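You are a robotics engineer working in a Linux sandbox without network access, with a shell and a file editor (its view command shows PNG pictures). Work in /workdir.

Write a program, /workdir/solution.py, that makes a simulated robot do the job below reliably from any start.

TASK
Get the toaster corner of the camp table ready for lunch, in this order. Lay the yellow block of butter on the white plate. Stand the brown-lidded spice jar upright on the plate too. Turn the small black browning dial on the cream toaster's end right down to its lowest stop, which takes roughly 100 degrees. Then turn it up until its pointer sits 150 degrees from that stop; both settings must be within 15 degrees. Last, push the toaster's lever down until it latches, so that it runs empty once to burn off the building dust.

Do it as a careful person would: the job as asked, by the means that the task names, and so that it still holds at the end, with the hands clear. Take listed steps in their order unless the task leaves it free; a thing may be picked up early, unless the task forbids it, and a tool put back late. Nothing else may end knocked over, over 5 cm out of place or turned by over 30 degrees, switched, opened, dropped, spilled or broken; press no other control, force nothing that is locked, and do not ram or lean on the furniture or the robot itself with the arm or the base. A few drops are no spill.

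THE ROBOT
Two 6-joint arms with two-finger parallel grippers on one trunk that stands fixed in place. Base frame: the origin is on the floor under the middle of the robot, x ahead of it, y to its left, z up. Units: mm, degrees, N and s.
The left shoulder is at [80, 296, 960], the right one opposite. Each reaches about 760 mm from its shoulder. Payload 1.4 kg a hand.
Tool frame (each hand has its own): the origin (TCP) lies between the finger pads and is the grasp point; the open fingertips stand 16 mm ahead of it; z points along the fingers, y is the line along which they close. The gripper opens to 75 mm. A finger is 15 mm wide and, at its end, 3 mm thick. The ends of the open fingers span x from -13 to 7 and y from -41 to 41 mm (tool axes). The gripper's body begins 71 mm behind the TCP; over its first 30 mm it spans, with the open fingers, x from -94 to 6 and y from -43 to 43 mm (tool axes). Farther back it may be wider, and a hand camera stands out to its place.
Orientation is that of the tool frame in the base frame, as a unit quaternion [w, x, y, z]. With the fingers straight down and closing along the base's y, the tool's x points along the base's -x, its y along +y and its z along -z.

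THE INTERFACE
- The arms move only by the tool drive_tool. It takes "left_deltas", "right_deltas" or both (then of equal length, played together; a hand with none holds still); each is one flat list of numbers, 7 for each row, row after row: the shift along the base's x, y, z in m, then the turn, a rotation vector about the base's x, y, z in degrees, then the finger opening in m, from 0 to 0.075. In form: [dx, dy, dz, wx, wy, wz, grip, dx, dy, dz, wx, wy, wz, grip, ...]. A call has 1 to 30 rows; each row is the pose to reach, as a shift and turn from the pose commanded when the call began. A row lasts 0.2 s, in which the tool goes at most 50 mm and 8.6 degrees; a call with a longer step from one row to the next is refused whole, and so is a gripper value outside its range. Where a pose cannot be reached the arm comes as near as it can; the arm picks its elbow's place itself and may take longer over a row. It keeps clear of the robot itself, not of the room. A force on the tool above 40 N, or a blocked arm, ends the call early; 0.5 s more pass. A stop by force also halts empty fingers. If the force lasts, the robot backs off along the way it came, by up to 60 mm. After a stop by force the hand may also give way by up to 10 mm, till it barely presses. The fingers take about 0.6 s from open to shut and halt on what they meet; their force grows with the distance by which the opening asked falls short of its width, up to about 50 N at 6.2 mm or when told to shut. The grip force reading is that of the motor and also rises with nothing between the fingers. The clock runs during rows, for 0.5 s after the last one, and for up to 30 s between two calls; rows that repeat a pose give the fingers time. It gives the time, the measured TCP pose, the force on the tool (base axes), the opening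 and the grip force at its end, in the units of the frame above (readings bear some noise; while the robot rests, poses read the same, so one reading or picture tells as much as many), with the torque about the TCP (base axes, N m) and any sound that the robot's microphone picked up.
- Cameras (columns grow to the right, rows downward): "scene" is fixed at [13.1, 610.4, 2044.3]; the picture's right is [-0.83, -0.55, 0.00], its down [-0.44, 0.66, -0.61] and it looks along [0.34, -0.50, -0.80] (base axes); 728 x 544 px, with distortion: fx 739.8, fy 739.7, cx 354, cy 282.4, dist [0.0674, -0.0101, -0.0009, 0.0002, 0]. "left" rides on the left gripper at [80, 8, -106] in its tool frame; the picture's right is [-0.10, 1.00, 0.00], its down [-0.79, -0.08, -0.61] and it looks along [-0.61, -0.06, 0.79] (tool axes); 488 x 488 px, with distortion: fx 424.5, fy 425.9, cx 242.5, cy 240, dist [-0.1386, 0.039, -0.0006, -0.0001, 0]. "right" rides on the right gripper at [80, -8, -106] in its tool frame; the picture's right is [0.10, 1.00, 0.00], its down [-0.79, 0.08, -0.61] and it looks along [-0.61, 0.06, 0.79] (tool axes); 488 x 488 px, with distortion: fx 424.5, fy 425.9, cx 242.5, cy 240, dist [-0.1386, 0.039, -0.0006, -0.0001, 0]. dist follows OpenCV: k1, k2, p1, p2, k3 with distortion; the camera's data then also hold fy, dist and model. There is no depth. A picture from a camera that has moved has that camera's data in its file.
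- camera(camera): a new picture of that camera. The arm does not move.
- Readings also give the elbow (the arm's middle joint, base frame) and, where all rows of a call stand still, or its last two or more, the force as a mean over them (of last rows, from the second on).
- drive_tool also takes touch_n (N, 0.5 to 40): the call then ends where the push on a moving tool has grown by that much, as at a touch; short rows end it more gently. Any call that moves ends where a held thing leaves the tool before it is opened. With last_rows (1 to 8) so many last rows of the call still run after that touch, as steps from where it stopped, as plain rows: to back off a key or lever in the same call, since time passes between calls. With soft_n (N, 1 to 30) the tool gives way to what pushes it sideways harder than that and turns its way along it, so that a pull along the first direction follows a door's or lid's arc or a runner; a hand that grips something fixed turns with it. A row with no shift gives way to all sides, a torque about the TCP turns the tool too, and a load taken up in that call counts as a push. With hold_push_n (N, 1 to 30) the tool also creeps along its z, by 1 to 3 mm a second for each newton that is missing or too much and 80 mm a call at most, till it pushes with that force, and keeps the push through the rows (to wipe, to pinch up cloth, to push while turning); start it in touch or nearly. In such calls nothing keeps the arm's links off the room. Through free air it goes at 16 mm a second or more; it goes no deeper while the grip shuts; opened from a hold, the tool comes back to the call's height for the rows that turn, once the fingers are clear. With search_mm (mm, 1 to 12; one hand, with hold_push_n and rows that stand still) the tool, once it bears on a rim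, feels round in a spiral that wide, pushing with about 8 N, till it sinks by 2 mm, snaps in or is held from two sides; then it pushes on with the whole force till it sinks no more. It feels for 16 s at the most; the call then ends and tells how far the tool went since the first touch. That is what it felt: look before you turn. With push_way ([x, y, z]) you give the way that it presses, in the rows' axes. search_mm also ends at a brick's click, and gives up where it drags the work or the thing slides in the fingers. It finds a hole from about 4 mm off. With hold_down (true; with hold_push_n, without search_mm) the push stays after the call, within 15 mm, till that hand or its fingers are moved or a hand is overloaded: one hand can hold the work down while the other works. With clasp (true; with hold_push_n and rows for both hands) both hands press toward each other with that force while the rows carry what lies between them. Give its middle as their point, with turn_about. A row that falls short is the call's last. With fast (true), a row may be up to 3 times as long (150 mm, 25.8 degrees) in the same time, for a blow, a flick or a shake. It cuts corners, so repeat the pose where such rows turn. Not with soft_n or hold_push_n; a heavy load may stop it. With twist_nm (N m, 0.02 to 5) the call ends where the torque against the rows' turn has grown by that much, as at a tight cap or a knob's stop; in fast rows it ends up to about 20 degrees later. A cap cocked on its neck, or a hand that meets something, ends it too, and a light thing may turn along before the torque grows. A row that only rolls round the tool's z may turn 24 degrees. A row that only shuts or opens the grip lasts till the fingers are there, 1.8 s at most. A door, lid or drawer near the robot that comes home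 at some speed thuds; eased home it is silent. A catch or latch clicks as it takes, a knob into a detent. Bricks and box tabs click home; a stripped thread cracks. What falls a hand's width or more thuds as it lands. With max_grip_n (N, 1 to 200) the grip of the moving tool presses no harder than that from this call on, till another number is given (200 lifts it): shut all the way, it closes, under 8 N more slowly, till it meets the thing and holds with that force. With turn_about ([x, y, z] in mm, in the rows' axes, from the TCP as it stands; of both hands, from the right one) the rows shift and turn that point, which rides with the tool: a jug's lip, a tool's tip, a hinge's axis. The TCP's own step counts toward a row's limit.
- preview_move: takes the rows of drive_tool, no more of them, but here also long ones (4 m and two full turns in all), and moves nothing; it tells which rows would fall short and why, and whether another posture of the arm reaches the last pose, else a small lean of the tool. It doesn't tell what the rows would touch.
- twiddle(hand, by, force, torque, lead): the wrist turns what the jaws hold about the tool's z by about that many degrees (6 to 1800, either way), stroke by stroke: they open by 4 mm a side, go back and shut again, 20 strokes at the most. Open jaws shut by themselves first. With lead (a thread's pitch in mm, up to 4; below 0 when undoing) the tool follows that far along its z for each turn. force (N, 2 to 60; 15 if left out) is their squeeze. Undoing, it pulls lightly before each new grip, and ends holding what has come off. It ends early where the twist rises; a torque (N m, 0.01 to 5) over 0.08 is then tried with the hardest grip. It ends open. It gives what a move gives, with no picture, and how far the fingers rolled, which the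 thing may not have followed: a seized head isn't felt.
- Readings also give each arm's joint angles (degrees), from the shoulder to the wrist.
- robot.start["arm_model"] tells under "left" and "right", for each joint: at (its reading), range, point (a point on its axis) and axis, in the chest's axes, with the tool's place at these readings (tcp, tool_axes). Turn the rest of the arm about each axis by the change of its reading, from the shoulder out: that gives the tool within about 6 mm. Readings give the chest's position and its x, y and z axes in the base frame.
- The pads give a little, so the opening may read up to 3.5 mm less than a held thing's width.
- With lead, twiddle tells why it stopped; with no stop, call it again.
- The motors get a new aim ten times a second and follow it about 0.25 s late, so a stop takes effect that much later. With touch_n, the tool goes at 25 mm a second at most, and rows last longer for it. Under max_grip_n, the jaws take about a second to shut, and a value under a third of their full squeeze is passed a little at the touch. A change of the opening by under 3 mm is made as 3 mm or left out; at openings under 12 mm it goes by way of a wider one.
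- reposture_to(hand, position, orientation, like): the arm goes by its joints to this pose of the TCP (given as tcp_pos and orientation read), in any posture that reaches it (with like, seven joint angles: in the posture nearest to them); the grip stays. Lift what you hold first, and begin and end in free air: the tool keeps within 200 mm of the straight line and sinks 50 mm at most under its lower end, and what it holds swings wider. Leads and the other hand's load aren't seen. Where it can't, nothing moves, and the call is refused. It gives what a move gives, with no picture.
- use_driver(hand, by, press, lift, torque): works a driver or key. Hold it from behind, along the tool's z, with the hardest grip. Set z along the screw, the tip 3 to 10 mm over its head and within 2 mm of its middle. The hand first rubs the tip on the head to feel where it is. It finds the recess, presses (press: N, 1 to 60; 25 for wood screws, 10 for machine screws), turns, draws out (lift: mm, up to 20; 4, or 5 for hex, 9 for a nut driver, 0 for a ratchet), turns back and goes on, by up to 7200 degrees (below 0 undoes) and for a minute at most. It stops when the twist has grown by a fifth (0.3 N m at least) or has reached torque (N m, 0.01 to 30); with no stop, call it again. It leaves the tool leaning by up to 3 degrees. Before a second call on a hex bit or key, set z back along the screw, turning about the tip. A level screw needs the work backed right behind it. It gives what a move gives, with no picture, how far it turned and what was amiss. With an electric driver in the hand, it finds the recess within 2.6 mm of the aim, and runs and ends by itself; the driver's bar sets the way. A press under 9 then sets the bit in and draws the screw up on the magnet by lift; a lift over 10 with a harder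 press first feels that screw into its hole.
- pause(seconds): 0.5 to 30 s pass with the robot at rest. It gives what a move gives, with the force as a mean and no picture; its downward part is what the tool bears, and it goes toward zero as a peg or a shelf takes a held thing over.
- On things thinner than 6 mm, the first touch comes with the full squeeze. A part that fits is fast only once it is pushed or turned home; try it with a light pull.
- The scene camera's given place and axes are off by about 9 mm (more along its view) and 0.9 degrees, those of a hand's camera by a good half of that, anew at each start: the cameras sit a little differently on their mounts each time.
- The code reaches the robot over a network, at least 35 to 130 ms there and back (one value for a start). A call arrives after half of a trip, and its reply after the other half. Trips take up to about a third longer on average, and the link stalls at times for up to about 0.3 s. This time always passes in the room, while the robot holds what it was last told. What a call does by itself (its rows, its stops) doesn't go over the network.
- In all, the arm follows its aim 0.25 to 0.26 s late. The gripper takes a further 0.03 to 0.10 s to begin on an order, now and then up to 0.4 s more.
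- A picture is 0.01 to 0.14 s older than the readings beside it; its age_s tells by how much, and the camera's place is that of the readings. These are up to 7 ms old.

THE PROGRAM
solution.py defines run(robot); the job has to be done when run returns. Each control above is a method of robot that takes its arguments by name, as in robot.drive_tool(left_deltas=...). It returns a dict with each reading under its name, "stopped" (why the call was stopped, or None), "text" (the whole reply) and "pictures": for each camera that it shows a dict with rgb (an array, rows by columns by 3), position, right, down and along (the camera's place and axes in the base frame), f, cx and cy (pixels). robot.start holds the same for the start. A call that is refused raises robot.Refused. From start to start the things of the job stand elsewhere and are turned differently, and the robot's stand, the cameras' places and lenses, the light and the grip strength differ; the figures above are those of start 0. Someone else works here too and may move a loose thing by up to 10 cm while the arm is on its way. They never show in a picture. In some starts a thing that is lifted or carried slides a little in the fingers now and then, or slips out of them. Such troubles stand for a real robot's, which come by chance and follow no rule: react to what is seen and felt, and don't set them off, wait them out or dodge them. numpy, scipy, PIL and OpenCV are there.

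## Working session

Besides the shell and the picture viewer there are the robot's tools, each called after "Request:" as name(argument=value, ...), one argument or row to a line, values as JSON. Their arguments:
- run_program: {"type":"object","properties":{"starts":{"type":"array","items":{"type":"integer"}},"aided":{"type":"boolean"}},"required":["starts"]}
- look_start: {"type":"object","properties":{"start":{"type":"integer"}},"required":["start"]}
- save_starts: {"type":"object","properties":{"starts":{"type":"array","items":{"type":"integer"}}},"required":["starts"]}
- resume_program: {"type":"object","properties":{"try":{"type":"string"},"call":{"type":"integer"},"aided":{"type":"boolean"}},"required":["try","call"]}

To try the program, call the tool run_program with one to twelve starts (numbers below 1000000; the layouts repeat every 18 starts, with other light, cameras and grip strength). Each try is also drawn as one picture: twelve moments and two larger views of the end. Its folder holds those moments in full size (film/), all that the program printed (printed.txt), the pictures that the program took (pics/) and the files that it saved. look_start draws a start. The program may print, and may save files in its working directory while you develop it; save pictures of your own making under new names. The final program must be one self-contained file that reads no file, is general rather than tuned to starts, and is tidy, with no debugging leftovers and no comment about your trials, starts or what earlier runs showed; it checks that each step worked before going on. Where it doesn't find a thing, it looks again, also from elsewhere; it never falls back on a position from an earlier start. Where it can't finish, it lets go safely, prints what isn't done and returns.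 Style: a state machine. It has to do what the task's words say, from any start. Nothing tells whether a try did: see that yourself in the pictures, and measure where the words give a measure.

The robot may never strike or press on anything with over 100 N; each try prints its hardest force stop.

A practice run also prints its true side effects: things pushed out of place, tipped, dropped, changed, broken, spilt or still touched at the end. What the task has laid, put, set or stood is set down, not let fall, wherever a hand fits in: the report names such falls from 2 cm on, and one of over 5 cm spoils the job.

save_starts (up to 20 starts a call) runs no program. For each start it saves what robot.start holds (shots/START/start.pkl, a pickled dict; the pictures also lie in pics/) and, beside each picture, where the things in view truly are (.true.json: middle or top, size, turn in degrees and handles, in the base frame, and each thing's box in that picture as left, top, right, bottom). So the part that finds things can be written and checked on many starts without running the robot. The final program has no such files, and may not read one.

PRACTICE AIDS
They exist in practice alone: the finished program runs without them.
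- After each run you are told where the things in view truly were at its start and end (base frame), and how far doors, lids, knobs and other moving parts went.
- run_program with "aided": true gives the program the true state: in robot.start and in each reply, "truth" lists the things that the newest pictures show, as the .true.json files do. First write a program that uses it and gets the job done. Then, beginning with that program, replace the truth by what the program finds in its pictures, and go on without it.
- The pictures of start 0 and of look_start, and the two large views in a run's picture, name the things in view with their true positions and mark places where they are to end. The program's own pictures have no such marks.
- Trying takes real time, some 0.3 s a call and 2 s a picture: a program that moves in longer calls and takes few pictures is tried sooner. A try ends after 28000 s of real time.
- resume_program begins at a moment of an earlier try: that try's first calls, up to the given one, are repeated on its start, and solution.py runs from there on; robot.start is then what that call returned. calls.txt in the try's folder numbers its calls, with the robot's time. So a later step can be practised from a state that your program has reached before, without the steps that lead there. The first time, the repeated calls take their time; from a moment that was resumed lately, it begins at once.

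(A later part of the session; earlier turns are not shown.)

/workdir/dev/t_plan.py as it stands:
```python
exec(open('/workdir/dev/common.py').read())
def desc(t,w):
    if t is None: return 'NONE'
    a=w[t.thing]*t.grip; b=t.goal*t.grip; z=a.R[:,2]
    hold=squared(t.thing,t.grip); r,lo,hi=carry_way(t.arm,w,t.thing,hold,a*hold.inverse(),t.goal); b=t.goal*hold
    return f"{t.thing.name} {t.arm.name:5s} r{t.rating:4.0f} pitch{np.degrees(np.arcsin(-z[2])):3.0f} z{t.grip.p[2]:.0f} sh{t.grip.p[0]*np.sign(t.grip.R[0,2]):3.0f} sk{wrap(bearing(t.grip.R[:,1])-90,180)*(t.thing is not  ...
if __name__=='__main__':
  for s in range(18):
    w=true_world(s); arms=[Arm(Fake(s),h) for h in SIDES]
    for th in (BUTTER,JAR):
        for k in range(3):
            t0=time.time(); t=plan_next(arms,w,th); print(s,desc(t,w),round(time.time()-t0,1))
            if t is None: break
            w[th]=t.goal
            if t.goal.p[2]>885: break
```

Request:
run_program(
  starts=[1014,1016,1013],
  aided=true,
)

```text
start 1014: the program ran to its end; ended at 881 s after 316 calls; force stops 0; side effects: spice jar tipped; spice jar was dropped, not set down; butter was let fall 2 cm into its place; picture: runs/047_start1014/film.png
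truly, at the start (base frame, mm): butter middle [493.0, -107.0, 898.0], turned 67.0 degrees; dinner plate middle [473.0, 115.0, 892.0], turned -3.0 degrees; spice jar middle [518.0, -208.0, 930.0], turned 145.0 degrees; toaster browning dial middle [662.0, -30.0, 918.0], turned to 100.0 degrees (shut 0.0, open 250.0); toaster lever middle [771.0, 0.0, 1006.0], slid to -0.0 (shut 0.0, open 76.0); lid middle [518.0, -208.0, 974.0], turned 145.0 degrees; toaster cancel button middle [665.0, 30.0, 918.0], slid to -0.0 (shut 0.0, open 2.0); green hand towel middle [689.0, -522.0, 913.0], its own corners [[818.0, -349.0, 913.0], [576.0, -346.0, 913.0], [567.0, -687.0, 913.0], [810.0, -690.0, 913.0]], 100% lying open
truly, at the end (base frame, mm): butter middle [450.0, 75.0, 911.0], turned 37.0 degrees; dinner plate middle [473.0, 115.0, 892.0], turned -3.0 degrees; spice jar middle [512.0, 112.0, 907.0], turned 34.0 degrees; toaster browning dial middle [662.0, -30.0, 918.0], turned to 100.0 degrees (shut 0.0, open 250.0); toaster lever middle [771.0, 0.0, 1006.0], slid to -0.0 (shut 0.0, open 76.0); lid middle [487.0, 149.0, 907.0], turned 34.0 degrees
truly, parts that move: toaster browning dial turns from 0 (shut) to 250 (open) degrees: 100 at the start, 100 to 100 on the way, 100 at the end; toaster lever slides from 0 (shut) to 76 (open) mm: -0 at the start, -0 to -0 on the way, -0 at the end; toaster cancel button slides from 0 (shut) to 2 (open) mm: -0 at the start, -0 to -0 on the way, -0 at the end; microwave timer dial turns from 0 (shut) to 300 (open) degrees: 0 at the start, 0 to 0 on the way, 0 at the end; microwave door turns from 0 (shut) to 100 (open) degrees: 0 at the start, 0 to 0 on the way, 0 at the end; microwave power dial turns from 0 (shut) to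 180 (open) degrees: 180 at the start, 180 to 180 on the way, 180 at the end
 [  45. -323.   82.] yaw -1/145.0 tilt 0/0
    plan butter right 18 grip [ 0.  0. 25.] [ -30. -234.    0.]
    butter rel plate [ -33. -236.    6.] true [ -30. -233.    6.] yaw 59/59.0 tilt 0/0 | jar rel plate [  43. -329.   84.] true [  45. -323.   82.] yaw -2/145.0 tilt 0/0
    plan butter right 19 grip [ 0.  0. 25.] [-14.  24.   6.]
DROP butter 0.78
CARRY: the butter has slipped out of the fingers
    butter rel plate [-24. -40.  19.] true [-23. -39.  19.] yaw 41/37.0 tilt 7/8 | jar rel plate [  43. -329.   84.] true [  45. -323.   82.] yaw -3/145.0 tilt 0/0
done: butter laid on the plate
    plan jar right 23 grip [ 0.  0. 58.] [  60. -185.    0.]
    butter rel plate [-24. -40.  19.] true [-23. -39.  19.] yaw 40/37.0 tilt 7/8 | jar rel plate [  64. -180.   84.] true [  65. -178.   82.] yaw -9/148.0 tilt 0/0
    plan jar left 23 grip [ 0.  0. 58.] [32. 32.  6.]
DROP jar 0.63
CARRY: the jar has slipped out of the fingers
    butter rel plate [-25. -40.  19.] true [-23. -40.  19.] yaw 41/37.0 tilt 7/8 | fallen jar rel plate [17. 28. 16.] true [14. 34. 15.] yaw 154/34.0 tilt 18/90
    plan fallen jar right 0 grip [-37.   0.  25.] [  61. -184.    0.]
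PICK: the fallen jar is not in sight where it was
    butter rel plate [-25. -41.  19.] true [-23. -40.  19.] yaw 41/37.0 tilt 7/8 | fallen jar rel plate [11. 37. 15.] true [14. 34. 15.] yaw 131/34.0 tilt 9/90
CHOOSE: neither arm can take the fallen jar where it belongs
    butter rel plate [-25. -40.  19.] true [-23. -40.  19.] yaw 41/37.0 tilt 7/8 | fallen jar rel plate [17. 28. 16.] true [14. 34. 15.] yaw 155/34.0 tilt 18/90
    plan fallen jar right 0 grip [-37.   0.  25.] [  61. -185.    0.]
PICK: the fallen jar is not in sight where it was
    butter rel plate [-25. -40.  19.] true [-23. -40.  19.] yaw 41/37.0 tilt 7/8 | fallen jar rel plate [11. 36. 16.] true [14. 34. 15.] yaw 134/34.0 tilt 6/90
CHOOSE: neither arm can take the fallen jar where it belongs
    butter rel plate [-25. -40.  19.] true [-23. -40.  19.] yaw 41/37.0 tilt 7/8 | fallen jar rel plate [12. 37. 16.] true [14. 34. 15.] yaw 131/34.0 tilt 9/90
CHOOSE: neither arm can take the fallen jar where it belongs
    butter rel plate [-25. -40.  19.] true [-23. -40.  19.] yaw 41/37.0 tilt 7/8 | fallen jar rel plate [14. 32. 16.] true [14. 34. 15.] yaw 139/34.0 tilt 19/90
CHOOSE: neither arm can take the fallen jar where it belongs
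not done: spice jar stood on the plate; dial turned down to its stop; dial turned up by 150 degrees; lever latched

start 1016: the program ran to its end; ended at 463 s after 206 calls; force stops 0; side effects: spice jar tipped; picture: runs/047_start1016/film.png
truly, at the start (base frame, mm): butter middle [472.0, 0.0, 898.0], turned -153.0 degrees; dinner plate middle [510.0, 230.0, 892.0], turned 180.0 degrees; spice jar middle [449.0, -130.0, 930.0], turned 89.0 degrees; toaster browning dial middle [662.0, 20.0, 918.0], turned to 100.0 degrees (shut 0.0, open 250.0); toaster lever middle [771.0, 50.0, 1006.0], slid to -0.0 (shut 0.0, open 76.0); lid middle [449.0, -130.0, 974.0], turned 89.0 degrees; microwave power dial middle [380.0, 426.0, 1074.0], turned to 180.0 degrees (shut 0.0, open 180.0); microwave door middle [408.0, 656.0, 1021.0], turned to 0.0 degrees (shut 0.0, open 100.0); green hand towel middle [689.0, -472.0, 913.0], its own corners [[818.0, -299.0, 913.0], [576.0, -296.0, 913.0], [567.0, -637.0, 913.0], [810.0, -640.0, 913.0]], 100% lying open; toaster cancel button middle [665.0, 80.0, 918.0], slid to -0.0 (shut 0.0, open 2.0)
truly, at the end (base frame, mm): butter middle [510.0, 258.0, 904.0], turned -174.0 degrees; dinner plate middle [510.0, 230.0, 892.0], turned -180.0 degrees; spice jar middle [445.0, 36.0, 902.0], turned 142.0 degrees; toaster browning dial middle [662.0, 20.0, 918.0], turned to 100.0 degrees (shut 0.0, open 250.0); toaster lever middle [771.0, 50.0, 1006.0], slid to -0.0 (shut 0.0, open 76.0); microwave timer dial middle [380.0, 426.0, 977.0], turned to 0.0 degrees (shut 0.0, open 300.0); microwave power dial middle [380.0, 426.0, 1074.0], turned to 180.0 degrees (shut 0.0, open 180.0); lid middle [418.0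, 0.0, 902.0], turned 142.0 degrees; microwave door middle [408.0, 656.0, 1021.0], turned to 0.0 degrees (shut 0.0, open 100.0)
truly, parts that move: toaster browning dial turns from 0 (shut) to 250 (open) degrees: 100 at the start, 100 to 100 on the way, 100 at the end; toaster lever slides from 0 (shut) to 76 (open) mm: -0 at the start, -0 to -0 on the way, -0 at the end; microwave power dial turns from 0 (shut) to 180 (open) degrees: 180 at the start, 180 to 180 on the way, 180 at the end; microwave door turns from 0 (shut) to 100 (open) degrees: 0 at the start, 0 to 0 on the way, 0 at the end; toaster cancel button slides from 0 (shut) to 2 (open) mm: -0 at the start, -0 to -0 on the way, -0 at the end; microwave timer dial turns from 0 (shut) to 300 (open) degrees: 0 at the start, 0 to 0 on the way, 0 at the end
 6.]
    butter rel plate [ -36. -232.    6.] true [ -39. -230.    6.] yaw 13/-167.0 tilt 0/0 | jar rel plate [ -57. -362.   84.] true [ -61. -360.   82.] yaw 2/89.0 tilt 0/0
    plan butter left 21 grip [ 0.  0. 25.] [-10.  26.   6.]
DROP butter 0.73
slid
    butter rel plate [-58. -39.  21.] true [-57. -38.  22.] yaw 12/-163.0 tilt 10/10 | jar rel plate [ -57. -362.   84.] true [ -61. -360.   82.] yaw 2/89.0 tilt 0/0
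    plan butter left 13 grip [ 0.  0. 25.] [ 0. 28.  6.]
    butter rel plate [-1. 28. 12.] true [ 0. 28. 12.] yaw 7/-174.0 tilt 0/0 | jar rel plate [ -57. -362.   84.] true [ -61. -360.   82.] yaw 2/89.0 tilt 0/0
done: butter laid on the plate
    plan jar left 23 grip [ 0.  0. 58.] [ 12. -40.   6.]
PICK: the jar is 20 mm from where it was
    butter rel plate [-1. 28. 12.] true [ 0. 28. 12.] yaw 6/-174.0 tilt 0/0 | jar rel plate [ -57. -362.   84.] true [ -61. -360.   82.] yaw 3/89.0 tilt 0/0
    plan jar left 23 grip [ 0.  0. 58.] [ 12. -40.   6.]
DROP jar 0.44
slid
    butter rel plate [-1. 28. 12.] true [ 0. 28. 12.] yaw 6/-174.0 tilt 0/0 | fallen jar rel plate [ -94. -236.   10.] true [ -92. -230.   10.] yaw -132/142.0 tilt 16/90
CHOOSE: neither arm can take the fallen jar where it belongs
    butter rel plate [-1. 28. 12.] true [ 0. 28. 12.] yaw 7/-174.0 tilt 0/0 | fallen jar rel plate [ -93. -236.   10.] true [ -92. -230.   10.] yaw -131/142.0 tilt 16/90
CHOOSE: neither arm can take the fallen jar where it belongs
    butter rel plate [-1. 28. 12.] true [ 0. 28. 12.] yaw 6/-174.0 tilt 0/0 | fallen jar rel plate [ -94. -236.   10.] true [ -92. -230.   10.] yaw -132/142.0 tilt 16/90
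CHOOSE: neither arm can take the fallen jar where it belongs
    butter rel plate [-1. 28. 12.] true [ 0. 28. 12.] yaw 6/-174.0 tilt 0/0 | fallen jar rel plate [ -99. -229.    9.] true [ -92. -230.   10.] yaw -124/142.0 tilt 14/90
CHOOSE: neither arm can take the fallen jar where it belongs
    butter rel plate [-1. 28. 12.] true [ 0. 28. 12.] yaw 7/-174.0 tilt 0/0 | fallen jar rel plate [ -93. -235.   10.] true [ -92. -230.   10.] yaw -131/142.0 tilt 16/90
CHOOSE: neither arm can take the fallen jar where it belongs
    butter rel plate [-1. 28. 12.] true [ 0. 28. 12.] yaw 7/-174.0 tilt 0/0 | fallen jar rel plate [ -94. -235.   10.] true [ -92. -230.   10.] yaw -132/142.0 tilt 16/90
CHOOSE: neither arm can take the fallen jar where it belongs
not done: spice jar stood on the plate; dial turned down to its stop; dial turned up by 150 degrees; lever latched

start 1013: the program ran to its end; ended at 215 s after 86 calls; force stops 0; side effects: none; picture: runs/047_start1013/film.png
truly, at the start (base frame, mm): butter middle [435.0, -113.0, 898.0], turned -56.0 degrees; dinner plate middle [466.0, 120.0, 892.0], turned 90.0 degrees; spice jar middle [400.0, -242.0, 930.0], turned -9.0 degrees; toaster browning dial middle [612.0, -80.0, 918.0], turned to 100.0 degrees (shut 0.0, open 250.0); toaster lever middle [721.0, -50.0, 1006.0], slid to -0.0 (shut 0.0, open 76.0); microwave power dial middle [330.0, 327.0, 1074.0], turned to 180.0 degrees (shut 0.0, open 180.0); slice of bread middle [538.0, 332.0, 1157.0]; lid middle [400.0, -242.0, 974.0], turned -9.0 degrees; slice of bread middle [537.0, 472.0, 1157.0]; microwave door middle [358.0, 556.0, 1021.0], turned to 0.0 degrees (shut 0.0, open 100.0); green hand towel middle [639.0, -572.0, 913.0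], its own corners [[768.0, -399.0, 913.0], [526.0, -396.0, 913.0], [517.0, -737.0, 913.0], [760.0, -740.0, 913.0]], 100% lying open
truly, at the end (base frame, mm): butter middle [376.0, -22.0, 909.0], turned -45.0 degrees; dinner plate middle [466.0, 120.0, 892.0], turned 90.0 degrees; spice jar middle [400.0, -242.0, 930.0], turned -9.0 degrees; toaster browning dial middle [612.0, -80.0, 918.0], turned to 100.0 degrees (shut 0.0, open 250.0); toaster lever middle [721.0, -50.0, 1006.0], slid to -0.0 (shut 0.0, open 76.0); lid middle [400.0, -242.0, 974.0], turned -9.0 degrees; toaster cancel button middle [615.0, -20.0, 918.0], slid to -0.0 (shut 0.0, open 2.0); slice of bread middle [538.0, 332.0, 1157.0]
truly, parts that move: toaster browning dial turns from 0 (shut) to 250 (open) degrees: 100 at the start, 100 to 100 on the way, 100 at the end; toaster lever slides from 0 (shut) to 76 (open) mm: -0 at the start, -0 to -0 on the way, -0 at the end; microwave power dial turns from 0 (shut) to 180 (open) degrees: 180 at the start, 180 to 180 on the way, 180 at the end; microwave door turns from 0 (shut) to 100 (open) degrees: 0 at the start, 0 to 0 on the way, 0 at the end; toaster cancel button slides from 0 (shut) to 2 (open) mm: -0 at the start, -0 to -0 on the way, -0 at the end
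    butter rel plate [ -29. -231.    6.] true [ -31. -233.    6.] yaw 124/-56.0 tilt 0/0 | jar rel plate [ -65. -360.   84.] true [ -66. -362.   82.] yaw 2/-9.0 tilt 0/0
NUDGE 20
    plan butter left 21 grip [ 0.  0. 25.] [10. 26.  6.]
PICK: the butter is 53 mm from where it was
    butter rel plate [ -90. -184.    6.] true [ -92. -186.    6.] yaw 126/-55.0 tilt 0/0 | jar rel plate [ -65. -360.   84.] true [ -66. -362.   82.] yaw 3/-9.0 tilt 0/0
    plan butter left 21 grip [ 0.  0. 25.] [10. 26.  6.]
DROP butter 0.32
CARRY: the butter has slipped out of the fingers
    butter rel plate [ -88. -140.    6.] true [ -89. -139.   18.] yaw 133/-47.0 tilt 0/32 | jar rel plate [ -65. -360.   84.] true [ -66. -362.   82.] yaw -1/-9.0 tilt 0/0
    plan butter left 4 grip [ 0.  0. 25.] [ -75. -193.    0.]
PICK: the butter is not in sight where it was
    butter rel plate [ -90. -143.    6.] true [ -90. -142.   17.] yaw 135/-45.0 tilt 0/29 | jar rel plate [ -65. -360.   84.] true [ -66. -362.   82.] yaw -2/-9.0 tilt 0/0
    plan butter left 7 grip [ 0.  0. 25.] [ -75. -193.    0.]
PICK: the butter is not in sight where it was
PARK: the left arm finds no clear way
PARK: the left arm finds no clear way
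PARK: the left arm finds no clear way
not done: butter laid on the plate; spice jar stood on the plate; dial turned down to its stop; dial turned up by 150 degrees; lever latched
```

```bash
cd /workdir && tail -32 runs/047_start1013/notes.txt | cut -c1-200; cat dev/replay.py; ls runs/047_start1013/film | head -20
```

```text
[71]   locate brown 1 (array([ 399.1, -245.4,  882.8]), -0.6, [1.0, 0.93])
[71]   locate brown 1 (array([ 408.2, -237.5,  878.8]), -1.6, [1.0, 0.96])
[72] == CHOOSE
[72] == PICK butter left 7 goal [398.7 -69.  880. ]
[74]  l t198 n52 at [367.   6. 976.] off [-3.3 -3.1  2.9  0.3 -0.  -0.5] dq [ 44.7  54.4 -33.8 -34.5  -6.  -14.7] strain [-0.3 -1.   0.5 -0.6  0.1  0.8] F [-3.  2. -1.] gap 74.9 0.2
[75]   locate yellow 1 (array([393.4,  -4.8, 893.4]), 128.3, [0.74, 0.63])
[75]   correct left by [  5.8   9.7 -16.5 -19.3  12.2   6.7] error [ 19.3  16.9  -1.9 -15.7  16.2   2.4]
[76]  l t200 n8 at [373.   8. 964.] off [ 0.3  2.7  0.5 -0.2  0.2  0.4] dq [  9.7   7.4 -10.6  10.2  21.3  -5.5] strain [-0.1 -0.9  0.5 -0.7  0.2  0.4] F [-2.  6. -3.] gap 74.9 0.1
[77]  l t202 n4 at [380.  -7. 933.] off [ 1.5  0.6  0.3 -0.3  0.   0.2] dq [ 0.7  4.4  1.1 -5.4  0.4  0.2] strain [ 0.2 -0.8  0.4 -0.5  0.4  0.4] F [1. 1. 1.] gap 74.9 0.0
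[78]   locate yellow 1 None
[78] TROUBLE in pick the butter is not in sight where it was
[78] == RECOVER
[79]  l t203 n2 at [380.  -7. 932.] off [-0.1  1.7  0.2 -0.1  0.1 -0.2] dq [0. 0. 0. 0. 0. 0.] strain [ 0.2 -0.8  0.4 -0.4  0.4  0.4] F [0. 0. 1.] gap 74.9 0.1
[80]  l t206 n11 at [ 364.   22. 1007.] off [-2.  -0.1 -3.2  0.8  0.3 -0.5] dq [-0.9 -7.5 -7.2 14.4 -0.3 -0.8] strain [-0.3 -0.4 -0.1 -0.3 -0.1  0.2] F [-1.  0. -3.] gap 74.9 0.0
[80] == PARK
[80] TROUBLE in park the left arm finds no clear way
[80] == RECOVER
[81]  l t207 n2 at [ 364.   22. 1007.] off [ 0.  -0.1  0.1 -0.  -0.2  0.1] dq [0. 0. 0. 0. 0. 0.] strain [-0.4 -0.3 -0.2 -0.2 -0.3  0.1] F [-0. -0. -2.] gap 74.9 0.2
[82]  l t210 n11 at [ 351.   49. 1080.] off [-0.5 -0.7 -5.5  0.9  0.6 -0.7] dq [ -1.   -2.3 -15.4  17.5  -0.4  -0.9] strain [-0.1 -0.4 -0.7  0.1  0.1  0.6] F [-4.  2. -6.] gap 74.9 0.1
[82] == PARK
[82] TROUBLE in park the left arm finds no clear way
[82] == RECOVER
[83]  l t211 n2 at [ 351.   49. 1080.] off [ 0.3  0.2  0.5 -0.1 -0.1  0.1] dq [0. 0. 0. 0. 0. 0.] strain [-0.1 -0.4 -0.6  0.1  0.1  0.5] F [-1. -0. -2.] gap 74.9 0.0
[84]  l t212 n3 at [ 350.   50. 1080.] off [-0.7  0.9 -0.1  0.4  0.2 -0.4] dq [0. 0. 0. 0. 0. 0.] strain [-0.  -0.   0.1 -0.4  0.   0.3] F [ 2. -2.  2.] gap 74.9 0.1
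[84] == PARK
[84] TROUBLE in park the left arm finds no clear way
[84] == GIVE_UP
[84] == RECOVER
[85]  l t213 n2 at [ 350.   50. 1080.] off [-0.   0.1 -0.   0.   0.   0. ] dq [0. 0. 0. 0. 0. 0.] strain [-0.   0.   0.  -0.3  0.   0.4] F [ 1. -2.  2.] gap 74.9 0.1
[86]  l t215 n3 at [ 349.   51. 1081.] off [-1.   0.9  0.7  0.4  0.3 -0.2] dq [0. 0. 0. 0. 0. 0.] strain [-0.  -0.2  0.6 -0.8  0.   0.1] F [ 0. -2.  1.] gap 74.9 0.1
[86] == PARK
[86] TROUBLE in park the left arm finds no clear way
exec(open('/workdir/dev/t_plan.py').read().split("if __name__")[0])
import os
class Stop(BaseException): pass
class Replay:
    class Refused(Exception): pass
    def __init__(s,run,upto):
        s.L=pickle.load(open(f'/workdir/runs/{run}/log.pkl','rb')); s.i=0; s.upto=upto
        f=f'/workdir/runs/{run}/start.pkl'
        s.start=pickle.load(open(f if os.path.exists(f) else f"/workdir/shots/{run.split('start')[1]}/start.pkl",'rb'))
    def __getattr__(s,name):
        def call(**kw):
            if s.i>=s.upto: raise Stop()
            e=s.L[s.i]; s.i+=1
            assert e['call']==name,(s.i,name,e['call'])
            return e['reply']
        return call
def replay(run,upto,state=None):
    """Runs until call upto has been answered and then, if given, until that state begins."""
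    job=Job(Replay(run,upto))
    if state:
        f=getattr(job,state)
        def g():
            if job.robot.i>=upto: raise Stop()
            return f()
        setattr(job,state,g)
    try: job.run()
    except Stop: pass
    return job
00_0s.png
01_15s.png
02_39s.png
03_50s.png
04_64s.png
05_79s.png
06_98s.png
07_118s.png
08_132s.png
09_163s.png
10_179s.png
11_215s.png
```

View /workdir/runs/047_start1013/film.png

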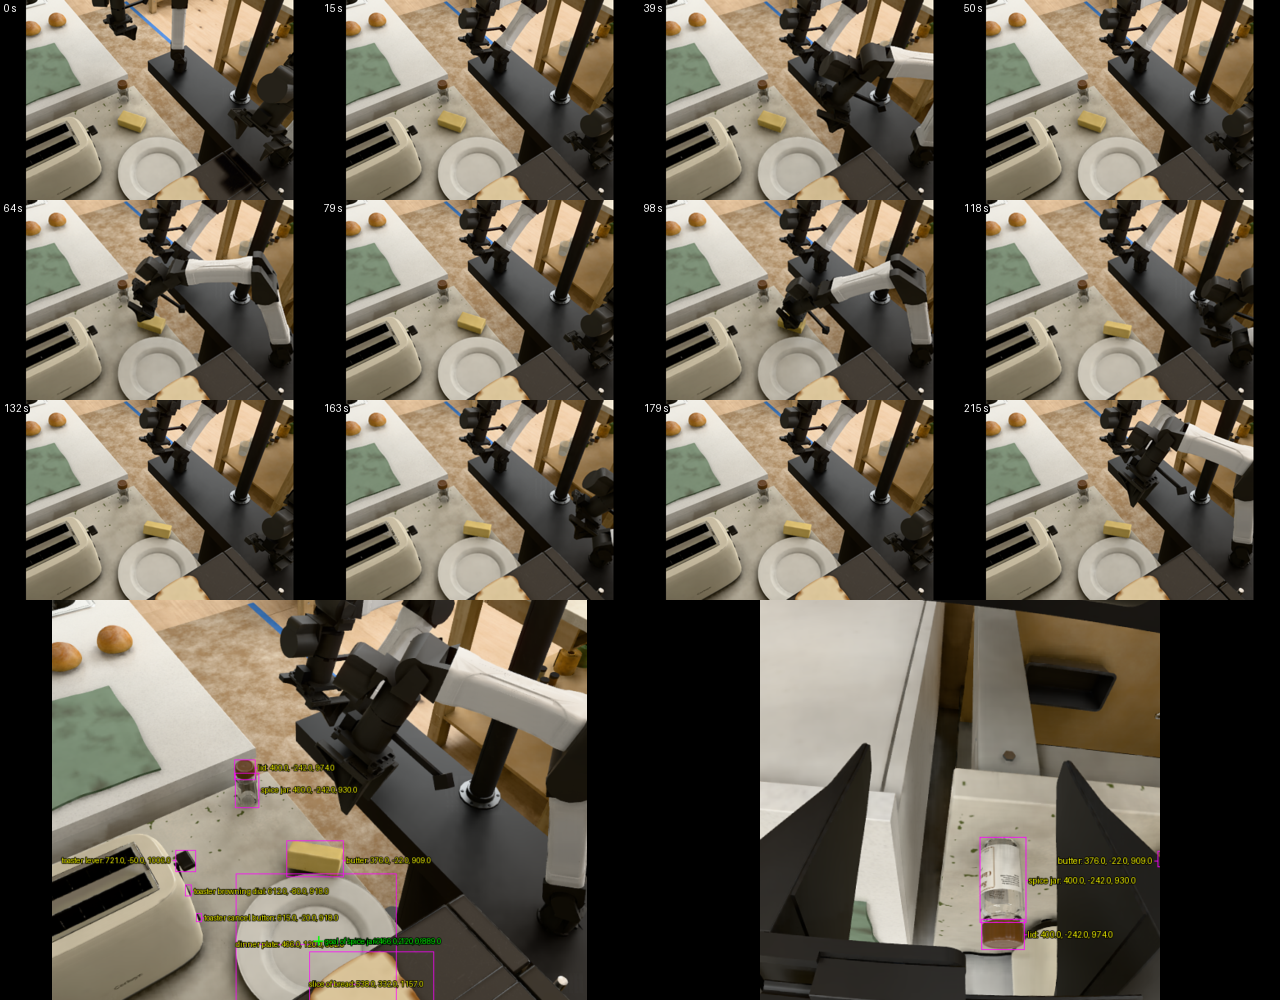

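```bash
cd /workdir; ls; wc -l src/*; cat src/10_head.py; cat src/20_vision.py
```

```text
dev
pics
runs
shots
solution.py
src
start0
  232 src/10_head.py
  200 src/20_vision.py
  290 src/30_arm.py
  255 src/40_plan.py
  505 src/50_job.py
 1482 total
"""Gets the toaster corner ready: butter and spice jar onto the plate, dial set, lever latched.

The scene camera tells roughly where things are. The hand cameras, calibrated on their own
fingertips, guide the last stretch of each move. Units are mm and degrees, in the base frame.
"""
from contextlib import suppress
from dataclasses import dataclass
from enum import Enum, auto
from functools import cached_property
from itertools import islice, product

import cv2
import numpy as np
from scipy.spatial.transform import Rotation

# ---------------------------------------------------------------------------- geometry

X, Y, Z = np.eye(3)
norm = np.linalg.norm


def turn(vector):
    """The rotation matrix of a rotation vector in degrees; also of a stack of them."""
    vector = np.array(vector, float)
    matrices = Rotation.from_rotvec(vector.reshape(-1, 3), degrees=True).as_matrix()
    return matrices.reshape(vector.shape + (3,))


def turn_vector(matrix):
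    return Rotation.from_matrix(np.array(matrix)).as_rotvec(degrees=True)


def about(axis, angle):
    return turn(np.multiply.outer(angle, axis))


def wrap(angle, period=360.0):
    return (angle + period / 2) % period - period / 2


def bearing(vector):
    return np.degrees(np.arctan2(vector[..., 1], vector[..., 0]))


def lattice(*ranges):
    """All points of a grid, from one list of values for each axis."""
    return np.stack(np.meshgrid(*ranges, indexing="ij"), -1).reshape(-1, len(ranges)).astype(float)


def span(reach, step):
    return np.arange(-(reach // step), reach // step + 1) * step


class Pose:
    """A rigid frame, or a stack of them."""

    def __init__(self, p=(0, 0, 0), R=np.eye(3)):
        shape = np.broadcast_shapes(np.shape(p)[:-1], np.shape(R)[:-2])
        self.p, self.R = p + np.zeros(shape + (3,)), R + np.zeros(shape + (3, 3))

    def __call__(self, points):
        return np.asarray(points) @ self.R.swapaxes(-1, -2) + self.p[..., None, :]

    def __mul__(self, other):
        return Pose((self.R @ other.p[..., None])[..., 0] + self.p, self.R @ other.R)

    def __getitem__(self, index):
        index = index if isinstance(index, tuple) else (index,)
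        return Pose(self.p[(*index, slice(None))], self.R[(*index, slice(None), slice(None))])

    def inverse(self):
        return Pose(R=self.R.swapaxes(-1, -2)) * Pose(-self.p)

    def shifted(self, shift):
        return Pose(self.p + shift, self.R)

    def backed(self, distance):
        """Drawn back along its own z."""
        return self.shifted(-distance * self.R[..., 2])

    def nudged(self, step):
        """Shifted by step[:3] and turned about its own origin by step[3:]."""
        return Pose(self.p + step[..., :3], turn(step[..., 3:]) @ self.R)

    def step_to(self, other):
        return np.concatenate([other.p - self.p, turn_vector(other.R @ self.R.swapaxes(-1, -2))], -1)

    @property
    def yaw(self):
        return bearing(self.R[..., 0])


def line(*poses, pace=15.0):
    """Poses along straight legs through the given ones, about pace mm or pace / 5 degrees apart."""
    legs = []
    for start, end in zip(poses, poses[1:]):
        step = start.step_to(end)
        count = int(max(norm(step[:3]), 5 * norm(step[3:])) / pace) + 1
        legs.append(start.nudged(np.linspace(step / count, step, count)))
    return Pose(np.vstack([leg.p for leg in legs]), np.vstack([leg.R for leg in legs]))


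def pointing(heading, pitch):
    """The hand's orientation with the fingers pitched down from level and closing sideways."""
    return about(Z, heading) @ about(Y, np.add(pitch, 90.0))


def box(low, high, bevel=0.0):
    """The corners of a box, with its edges bevelled."""
    low, high = np.array(low, float), np.array(high, float)
    insets = bevel * (1 - np.eye(3)) if bevel else [np.zeros(3)]
    return np.array([c for d in insets for c in product(*zip(low + d, high - d))])


def drum(axis, rings, centre=(0, 0, 0), count=28):
    """Points on a round body about a coordinate axis; rings are (place on the axis, radius)."""
    a = np.arange(count) * 2 * np.pi / count
    points = np.vstack([np.c_[np.full(count, h), r * np.cos(a), r * np.sin(a)] for h, r in rings])
    return np.roll(points, axis, axis=1) + centre


@dataclass(frozen=True)
class Solid:
    """A box from low to high; with two coordinates, a ring about z from (radius, z) to (radius, z)."""
    low: tuple
    high: tuple
    rounding: float = 0.0

    def distance(self, points):
        if len(self.low) == 2:
            points = np.stack([np.hypot(points[..., 0], points[..., 1]), points[..., 2]], -1)
        gaps = np.maximum(self.low - points, points - self.high) + self.rounding
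        return norm(np.maximum(gaps, 0), axis=-1) + np.minimum(gaps.max(-1), 0) - self.rounding


# ---------------------------------------------------------------------------- the things

@dataclass(frozen=True, eq=False)
class Model:
    """Convex parts that stand out from their surroundings in one of a View's colour maps."""
    parts: list
    colour: str
    contrast: float     # a clear edge has at least this step in the colour map
    margin: float       # how far inside and outside the outline the coarse search looks
    agreement: tuple = (0.65, 0.65)     # the share of the outline in sight that must lie on edges, near and far

    @cached_property
    def middle(self):
        return np.vstack(self.parts).mean(0)


@dataclass(frozen=True, eq=False)
class Thing:
    """Its frame has z up and its origin on the table: under its middle, or under the toaster's dial."""
    name: str
    model: Model
    solids: list
    yaws: tuple = (0,)          # the turns that look different
    grips: Pose = None          # the ways to hold it
    spare_grips: Pose = None    # poorer ways, by its top, an end or askew, just to get it to a better place
    width: float = 0.0          # between the fingers
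    squeeze: float = 0.0        # N
    closings: tuple = (0.0,)    # the openings to try in turn; fingers told to shut would dent a soft thing
    skim: float = 0.0           # how high it is carried over the bare table
    skin: np.ndarray = None     # points on its surface that must clear other things
    marking: str = "bright"     # the colour map in which a slide between the fingers shows


TABLE_Z = 880.0
WORK_AREA = lattice(range(280, 780, 5), range(-340, 340, 5), [TABLE_Z])
WELL_HEIGHT, WELL_RADIUS = 6.0, 75.0
PLATE_PROFILE = (80, 92, 126, 127), (WELL_HEIGHT, 16, 24, 0)    # its height at these distances from its middle
DIAL = Pose((0, 0, 38))
DIAL_DEPTH, DIAL_WIDTH = 10.3, 23.0
LEVER_KNOB = Solid((-27.3, 13.5, 152.4), (-5.0, 46.5, 162.0))
LEVER_TRAVEL = 76.0

PANEL_PARTS = [drum(0, [(-DIAL_DEPTH, 10.2), (1 - DIAL_DEPTH, 11.2), (0, 11.5)], DIAL.p),
               drum(0, [(-3.7, 5.6), (-3, 6.3), (0, 6.3)], DIAL.p + 60 * Y),
               box((-1.1, 26.5, 72.3), (-1, 33.5, 150))]
LEVER_PART = box(LEVER_KNOB.low, LEVER_KNOB.high, bevel=1.8)
SLOT_PARTS = [box((51.2, y, 189.9), (216.5, y + 30, 190)) for y in (-12.6, 43.2)]
TOASTER_END = Model(PANEL_PARTS + [LEVER_PART], "dark", 0.3, 3.0)
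PANEL = Model(PANEL_PARTS, "dark", 0.3, 3.0)

CASE = Solid((0, -55, -30), (270, 115, 190), rounding=28.0)
MICROWAVE = Solid((-275, 350, 0), (200, 900, 278))
MICROWAVE_CONTROLS = Solid((-320, 385, 50), (-270, 900, 230))
COUNTER = Solid((-330, -1500, -400), (600, -290, 35))
TABLE_EDGE = -275.0     # from the toaster's end
LID = drum(2, [(85.5, 18.6), (101, 18.6), (102.5, 17.2)])
JAR_SKIN = drum(2, [(height, 21.5) for height in (0, 25, 50, 75, 103)], count=12)
LYING = Pose((-94, 0, 21.5), about(Y, 90.0))    # the jar's frame in that of the fallen jar, which is under its lid


def grips_at(places, headings, pitches):
    place, heading, pitch = lattice(range(len(places)), headings, pitches).T
    return Pose(np.array(places, float)[place.astype(int)], pointing(heading, pitch))


LYING_GRIPS = grips_at([(-37, 0, 25)], [*span(20, 10), *(180 + span(20, 10))], (40, 45, 50, 55, 60, 70))
TABLE = Thing("table", None, [Solid((-300, -1000, -400), (600, 1000, 0))])
FURNITURE = Thing("furniture", None, [MICROWAVE, MICROWAVE_CONTROLS, COUNTER])
TOASTER = Thing("toaster", Model(SLOT_PARTS + [LEVER_PART], "dark", 0.5, 5.0, (0.5, 0.5)), [CASE], yaws=(-6, 0, 6))
LEVER = Thing("lever", Model([LEVER_PART], "dark", 0.3, 3.0), [LEVER_KNOB])
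PLATE = Thing("plate", Model([drum(2, [(23, 134), (25, 134)], count=72)], "bright", 0.06, 6.0, (0.4, 0.4)),
              [Solid((-100, 0), (100, WELL_HEIGHT)), Solid((84, 0), (135, 18)), Solid((105, 0), (135, 25))])
BUTTER = Thing("butter", Model([box((-50, -27.5, 0), (50, 27.5, 36), bevel=2.2)], "yellow", 0.12, 5.0, (0.4, 0.4)),
               [Solid((-50, -27.5, 0), (50, 27.5, 36))], yaws=tuple(range(0, 180, 10)),
               grips=grips_at([(x, 0, 25) for x in (-9, 0, 9)], (0, 180), (40, 45, 50, 57, 65, 75, 87)),
               spare_grips=grips_at([(0, 0, 43.5), (-28, 0, 25), (0, 0, 25), (28, 0, 25)], (-20, 0, 20, 160, 180, 200),
                                    (36, 40, 45, 50, 57, 65, 75, 87)),
               width=55.0, squeeze=6.0, closings=tuple(np.linspace(53, 49, 9)), skim=20.0,
               skin=lattice(span(50, 25), span(27.5, 27.5), (0, 36)), marking="yellow")
JAR = Thing("jar", Model([LID], "brown", 0.12, 4.0, (0.45, 0.7)), [Solid((-21.5, 0), (21.5, 103))],
            grips=grips_at([(0, 0, 50), (0, 0, 58)], range(0, 360, 15), (30, 35, 40, 50, 60, 75)),
            width=43.0, squeeze=25.0, skim=5.0, skin=JAR_SKIN)
FALLEN_JAR = Thing("fallen jar", Model([LYING(LID)], "brown", 0.12, 4.0, (0.35, 0.45)),
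                   [Solid((-94, -21.5, 0), (9, 21.5, 43), rounding=10.0)], yaws=tuple(range(0, 180, 20)),
                   grips=LYING_GRIPS[LYING_GRIPS.R[:, 0, 2] < 0.6],     # from lower down its body hides its lid
                   width=43.0, squeeze=25.0, skim=20.0, skin=LYING(JAR_SKIN))
JARS = JAR, FALLEN_JAR

# Points of a finger in the tool frame, as (x, distance from the pad's face, z).
FINGERTIP = [(7, 0, 16), (7, 2.8, 16), (-4.1, 0, 16), (-4.1, 2.8, 16), (5.6, 0, -6), (5.6, 8, -6), (-22.3, 0, -6)]
FINGER_ROOT = [(6, 0, -3), (6, 8, -3), (-21, 0, -3), (-97, 0, -49), (-97, 0, -86), (7, 0, -86), (7, 30, -62)]


def finger_pair(points, opening):
    return [(np.array(points, float) + opening / 2 * Y) * [1, side, 1] for side in (1, -1)]


# ---------------------------------------------------------------------------- seeing

ROUGHLY = (30, 30, 10, 0.7, 0.7, 15)    # how far a fit may shift and turn a thing that lies on the table


def sample(image, pixels):
    """The image's values at rows of sub-pixel places; nan outside it."""
    return cv2.remap(image, np.asarray(pixels, np.float32), None, cv2.INTER_LINEAR,
                     borderMode=cv2.BORDER_CONSTANT, borderValue=np.nan)


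def camera_of(picture):
    u, _, vt = np.linalg.svd(np.c_[picture["right"], picture["down"], picture["along"]])
    return Pose(picture["position"], u @ vt)


class View:
    """One picture, seen from a camera pose and balanced on a given white or else on the table top."""

    def __init__(self, picture, camera, white=None):
        self.camera = camera
        self.focal = np.array([picture["f"], picture.get("fy", picture["f"])])
        self.centre = np.array([picture["cx"], picture["cy"]])
        self.lens = picture.get("dist", np.zeros(5))
        rgb = cv2.GaussianBlur(np.asarray(picture["rgb"], np.float32), (0, 0), 0.7)
        self.white = self._table_colour(rgb) if white is None else white
        self.rgb = rgb / self.white
        self.hidden = np.zeros(rgb.shape[:2], np.uint8)
        self.grazing = False

    def can_place(self, thing):
        """Whether it tells where such a thing lies; a grazing view misleads about the small ones."""
        return not (self.grazing and thing.grips)

    def project(self, points):
        q = (points - self.camera.p) @ self.camera.R
        depth = np.maximum(q[..., 2], 1.0)
        x, y = q[..., 0] / depth, q[..., 1] / depth
        r2 = np.minimum(x * x + y * y, 1.5)
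        k1, k2, p1, p2, k3 = self.lens
        gain = 1 + r2 * (k1 + r2 * (k2 + r2 * k3))
        return np.stack([x * gain + 2 * p1 * x * y + p2 * (r2 + 2 * x * x),
                         y * gain + 2 * p2 * x * y + p1 * (r2 + 2 * y * y)], -1) * self.focal + self.centre

    def _table_colour(self, rgb):
        spots = self.project(lattice(np.arange(380, 900, 6), np.arange(-270, 270, 6), [TABLE_Z]))
        spots = spots[((spots > 0) & (spots < np.array(rgb.shape[1::-1]) - 1)).all(1)].astype(int)
        for colours in (rgb[spots[:, 1], spots[:, 0]], rgb[::4, ::4].reshape(-1, 3)):
            pale = colours[(colours.min(1) > 0.62 * colours.max(1)) & (colours.mean(1) > 90)]
            if len(pale) > 300:
                level = pale.mean(1, keepdims=True)
                return np.median(pale / level, axis=0) * np.median(level)
        return np.full(3, 170, np.float32)

    def hide(self, bodies):
        """Leaves what lies behind these convex bodies out of all fits."""
        for points in bodies:
            hull = cv2.convexHull(self.project(points).astype(np.int32))
            cv2.fillConvexPoly(self.hidden, hull, 1)
            cv2.polylines(self.hidden, [hull], True, 1, 5)

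    @cached_property
    def colours(self):
        r, g, b = cv2.split(self.rgb)
        return {"bright": (r + g + b) / 3, "dark": -(r + g + b) / 3, "brown": 1.6 * (r - g - 0.15 * b),
                "yellow": (g - b - abs(r - g)) / (np.maximum(r, g) + 0.15)}

    def colour(self, name):
        return np.where(self.hidden, np.nan, self.colours[name]).astype(np.float32)

    def outline(self, model, pose, spacing):
        """Points along the model's silhouette, in its own frame, and their outward normals in the picture."""
        points, tangents = [], []
        for part in model.parts:
            pixels = self.project(pose(part))
            first = cv2.convexHull(pixels.astype(np.float32), returnPoints=False)[:, 0]
            second = np.roll(first, -1)
            marks = np.r_[0, np.cumsum(norm(pixels[second] - pixels[first], axis=1) + 1e-6)]
            count = int(np.clip(marks[-1] / spacing, 16, 600 / spacing))
            places = np.interp((np.arange(count) + 0.5) * marks[-1] / count, marks, np.arange(len(marks)))
            side = places.astype(int)
            tangents.append(part[second[side]] - part[first[side]])
            points.append(part[first[side]] + tangents[-1] * (places - side)[:, None])
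        points, tangents = np.vstack(points), np.vstack(tangents)
        run = self.project(pose(points + 0.01 * tangents)) - self.project(pose(points))
        return points, run[:, ::-1] * [1, -1] / (norm(run, axis=1, keepdims=True) + 1e-9)

    def search(self, model, places, turns):
        """The pose, of all places and turns, whose outline shows the most contrast."""
        image, best, best_score = self.colour(model.colour), None, 0.0
        for R in turns:
            points, normals = self.outline(model, Pose(np.median(places, axis=0), R), 8.0)
            outward = model.margin * normals @ self.camera.R.T[:2]
            inside, outside = (sample(image, self.project(places[:, None] + points @ R.T + way * outward))
                               for way in (-1, 1))
            scores = np.nan_to_num(np.clip((inside - outside) / model.contrast, -1, 1.3)).mean(1)
            if scores.max() > best_score:
                best, best_score = Pose(places[scores.argmax()], R), scores.max()
        return best

    def edges(self, model, pose, reach):
        """Outline points in sight, their normals, and how far out the nearest clear edge lies (nan: none)."""
        points, normals = self.outline(model, pose, 3.0)
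        offsets = span(reach + 2, 0.5)
        rays = self.project(pose(points))[:, None] + normals[:, None] * offsets[:, None]
        profiles = sample(self.colour(model.colour), rays)
        in_sight = np.isfinite(profiles).all(1)
        steps, offsets = (profiles[:, :-6] - profiles[:, 6:])[in_sight], offsets[3:-3]
        crests = (steps[:, 1:-1] >= np.maximum(steps[:, :-2], steps[:, 2:])) * steps[:, 1:-1]
        peak = 1 + (crests * (1 - 0.5 * (offsets[1:-1] / reach) ** 2)).argmax(1)
        before, at, after = (steps[np.arange(len(steps)), peak + k] for k in (-1, 0, 1))
        clear = (at > 0.4 * model.contrast) & (at >= before) & (at >= after)
        distance = offsets[peak] + 0.25 * (before - after) / np.minimum(before - 2 * at + after, -1e-6)
        return points[in_sight], normals[in_sight], np.where(clear, distance, np.nan)

    def fit(self, model, prior, leeway, pull=1.5):
        """Draws the outline onto the edges; leeway is how far each of six freedoms may stray from prior."""
        scale = self.focal[0] / norm(prior.p - self.camera.p)
        stiffness, step = (1.5 / np.array(leeway, float)) ** 2, np.zeros(6)
        for reach in np.round(np.linspace(max(pull * model.margin * scale, 4), 3, 6)):
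            points, normals, distance = self.edges(model, prior.nudged(step), reach)
            clear = np.isfinite(distance)
            points, normals = points[clear], normals[clear]
            targets = self.project(prior.nudged(step)(points)) + normals * distance[clear, None]
            for _ in range(3):
                trials = prior.nudged(step + 0.01 * np.eye(7, 6, -1))
                offs = ((self.project(trials(points)) - targets) * normals).sum(-1)
                slopes = (offs[1:] - offs[0]) / 0.01
                weighted = slopes / (1 + (3 * offs[0] / reach) ** 2)
                step -= np.linalg.solve(weighted @ slopes.T + np.diag(stiffness), weighted @ offs[0] + stiffness * step)
        return prior.nudged(step)

    def match(self, model, pose):
        """The share of the outline that is in sight, and the share of that which lies on edges."""
        distance = self.edges(model, pose, 3.0)[2]
        return len(distance) / len(self.outline(model, pose, 3.0)[0]), (abs(distance) < 1.5).sum() / (len(distance) + 1)

    def confirm(self, model, rough, leeway, in_sight):
        """The model's fitted pose, or None unless enough of its outline is in sight and lies on edges."""
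        wide, narrow = (self.fit(model, rough, leeway, pull) for pull in (1.5, 0.4))   # a glint can draw the wide fit
        pose = narrow if self.match(model, narrow)[1] > self.match(model, wide)[1] + 0.1 else wide
        seen, matched = self.match(model, pose)
        needed = np.interp(norm(pose.p - self.camera.p), (200, 400), model.agreement) + 0.3 * (1 - seen)
        return pose if seen >= in_sight and matched >= needed else None

    def find_near(self, model, expected, reach, leeway=ROUGHLY, yaws=(0,), depth=0.0):
        """Looks for the model near where it is expected: within reach across the view, and depth along it."""
        across = span(reach, max(0.7 * model.margin, reach / 25))
        places = expected.p + lattice(across, across, span(depth, 15)) @ self.camera.R.T
        rough = self.search(model, places, about(Z, yaws) @ expected.R)
        return rough and self.confirm(model, rough, leeway, 0.35)

    def find_among(self, places, thing, leeway=ROUGHLY):
        """Looks for a thing at all these places; its pose is as the fit gives it, not set on the table."""
        if thing.grips:
            tint = cv2.dilate(np.nan_to_num(self.colour(thing.model.colour), nan=1.0), np.ones((7, 7)))
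            places = places[sample(tint, self.project(places + thing.model.middle)[None])[0] > thing.model.contrast]
        rough = self.search(thing.model, places, about(Z, thing.yaws)) if len(places) else None
        if rough and thing is FALLEN_JAR:
            rough, leeway = self.turned_to_body(rough), (*leeway[:5], 2)
        return rough and self.confirm(thing.model, rough, leeway, 0.7 if thing in JARS else 0.45)

    def tie(self, model, pose):
        """Moves the camera until it sees the model at this pose, and tells whether it does."""
        for reach in (70, 15):
            seen = self.find_near(model, pose, reach, (40, 40, 25, 4, 4, 1))
            if seen is None:
                return False
            self.camera = pose * seen.inverse() * self.camera
        return True

    def turned_to_body(self, pose):
        """The fallen jar's pose turned about its lid until its glass body covers the most edges."""
        edges = cv2.morphologyEx(self.colours["bright"], cv2.MORPH_GRADIENT, np.ones((3, 3)))
        edges = cv2.morphologyEx(np.where(self.hidden, 0, edges.clip(0, 0.18)), cv2.MORPH_CLOSE, np.ones((5, 5)))
        edges = cv2.GaussianBlur(edges, (0, 0), 3 * self.focal[0] / norm(pose.p - self.camera.p))
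        body = LYING(drum(2, [(height, 17) for height in range(2, 80, 6)], count=8))
        poses = Pose(pose.p, about(Z, np.arange(0, 360, 2)))
        return poses[np.nan_to_num(sample(edges, self.project(poses(body)))).mean(1).argmax()]

    def slid_to(self, height, model, pose):
        """The pose moved along the line of sight until it stands upright at this height."""
        ray = pose([model.middle])[0] - self.camera.p
        middle = self.camera.p + ray * (height + model.middle[2] - self.camera.p[2]) / ray[2]
        upright = about(Z, pose.yaw)
        return Pose(middle - upright @ model.middle, upright)

    def pointer(self, toaster):
        """The angle of the dial's white mark, clockwise from the top as seen from outside, or None."""
        angles = np.arange(0, 360, 2.0)
        mark = lattice([-DIAL_DEPTH], (-0.5, 0, 0.5), np.arange(4.0, 9.0, 0.5))
        spots = (toaster * DIAL * Pose(R=about(X, angles)))(mark)
        levels = np.nan_to_num(sample(self.colour("bright"), self.project(spots))).mean(1)
        floor = np.median(levels)
        if levels.max() - floor < 0.15:
            return None
        near = abs(wrap(angles - angles[levels.argmax()])) < 25
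        weights = near * np.maximum(levels - (levels.max() + floor) / 2, 0)
        return bearing(weights @ about(Z, angles)[..., 0])
```

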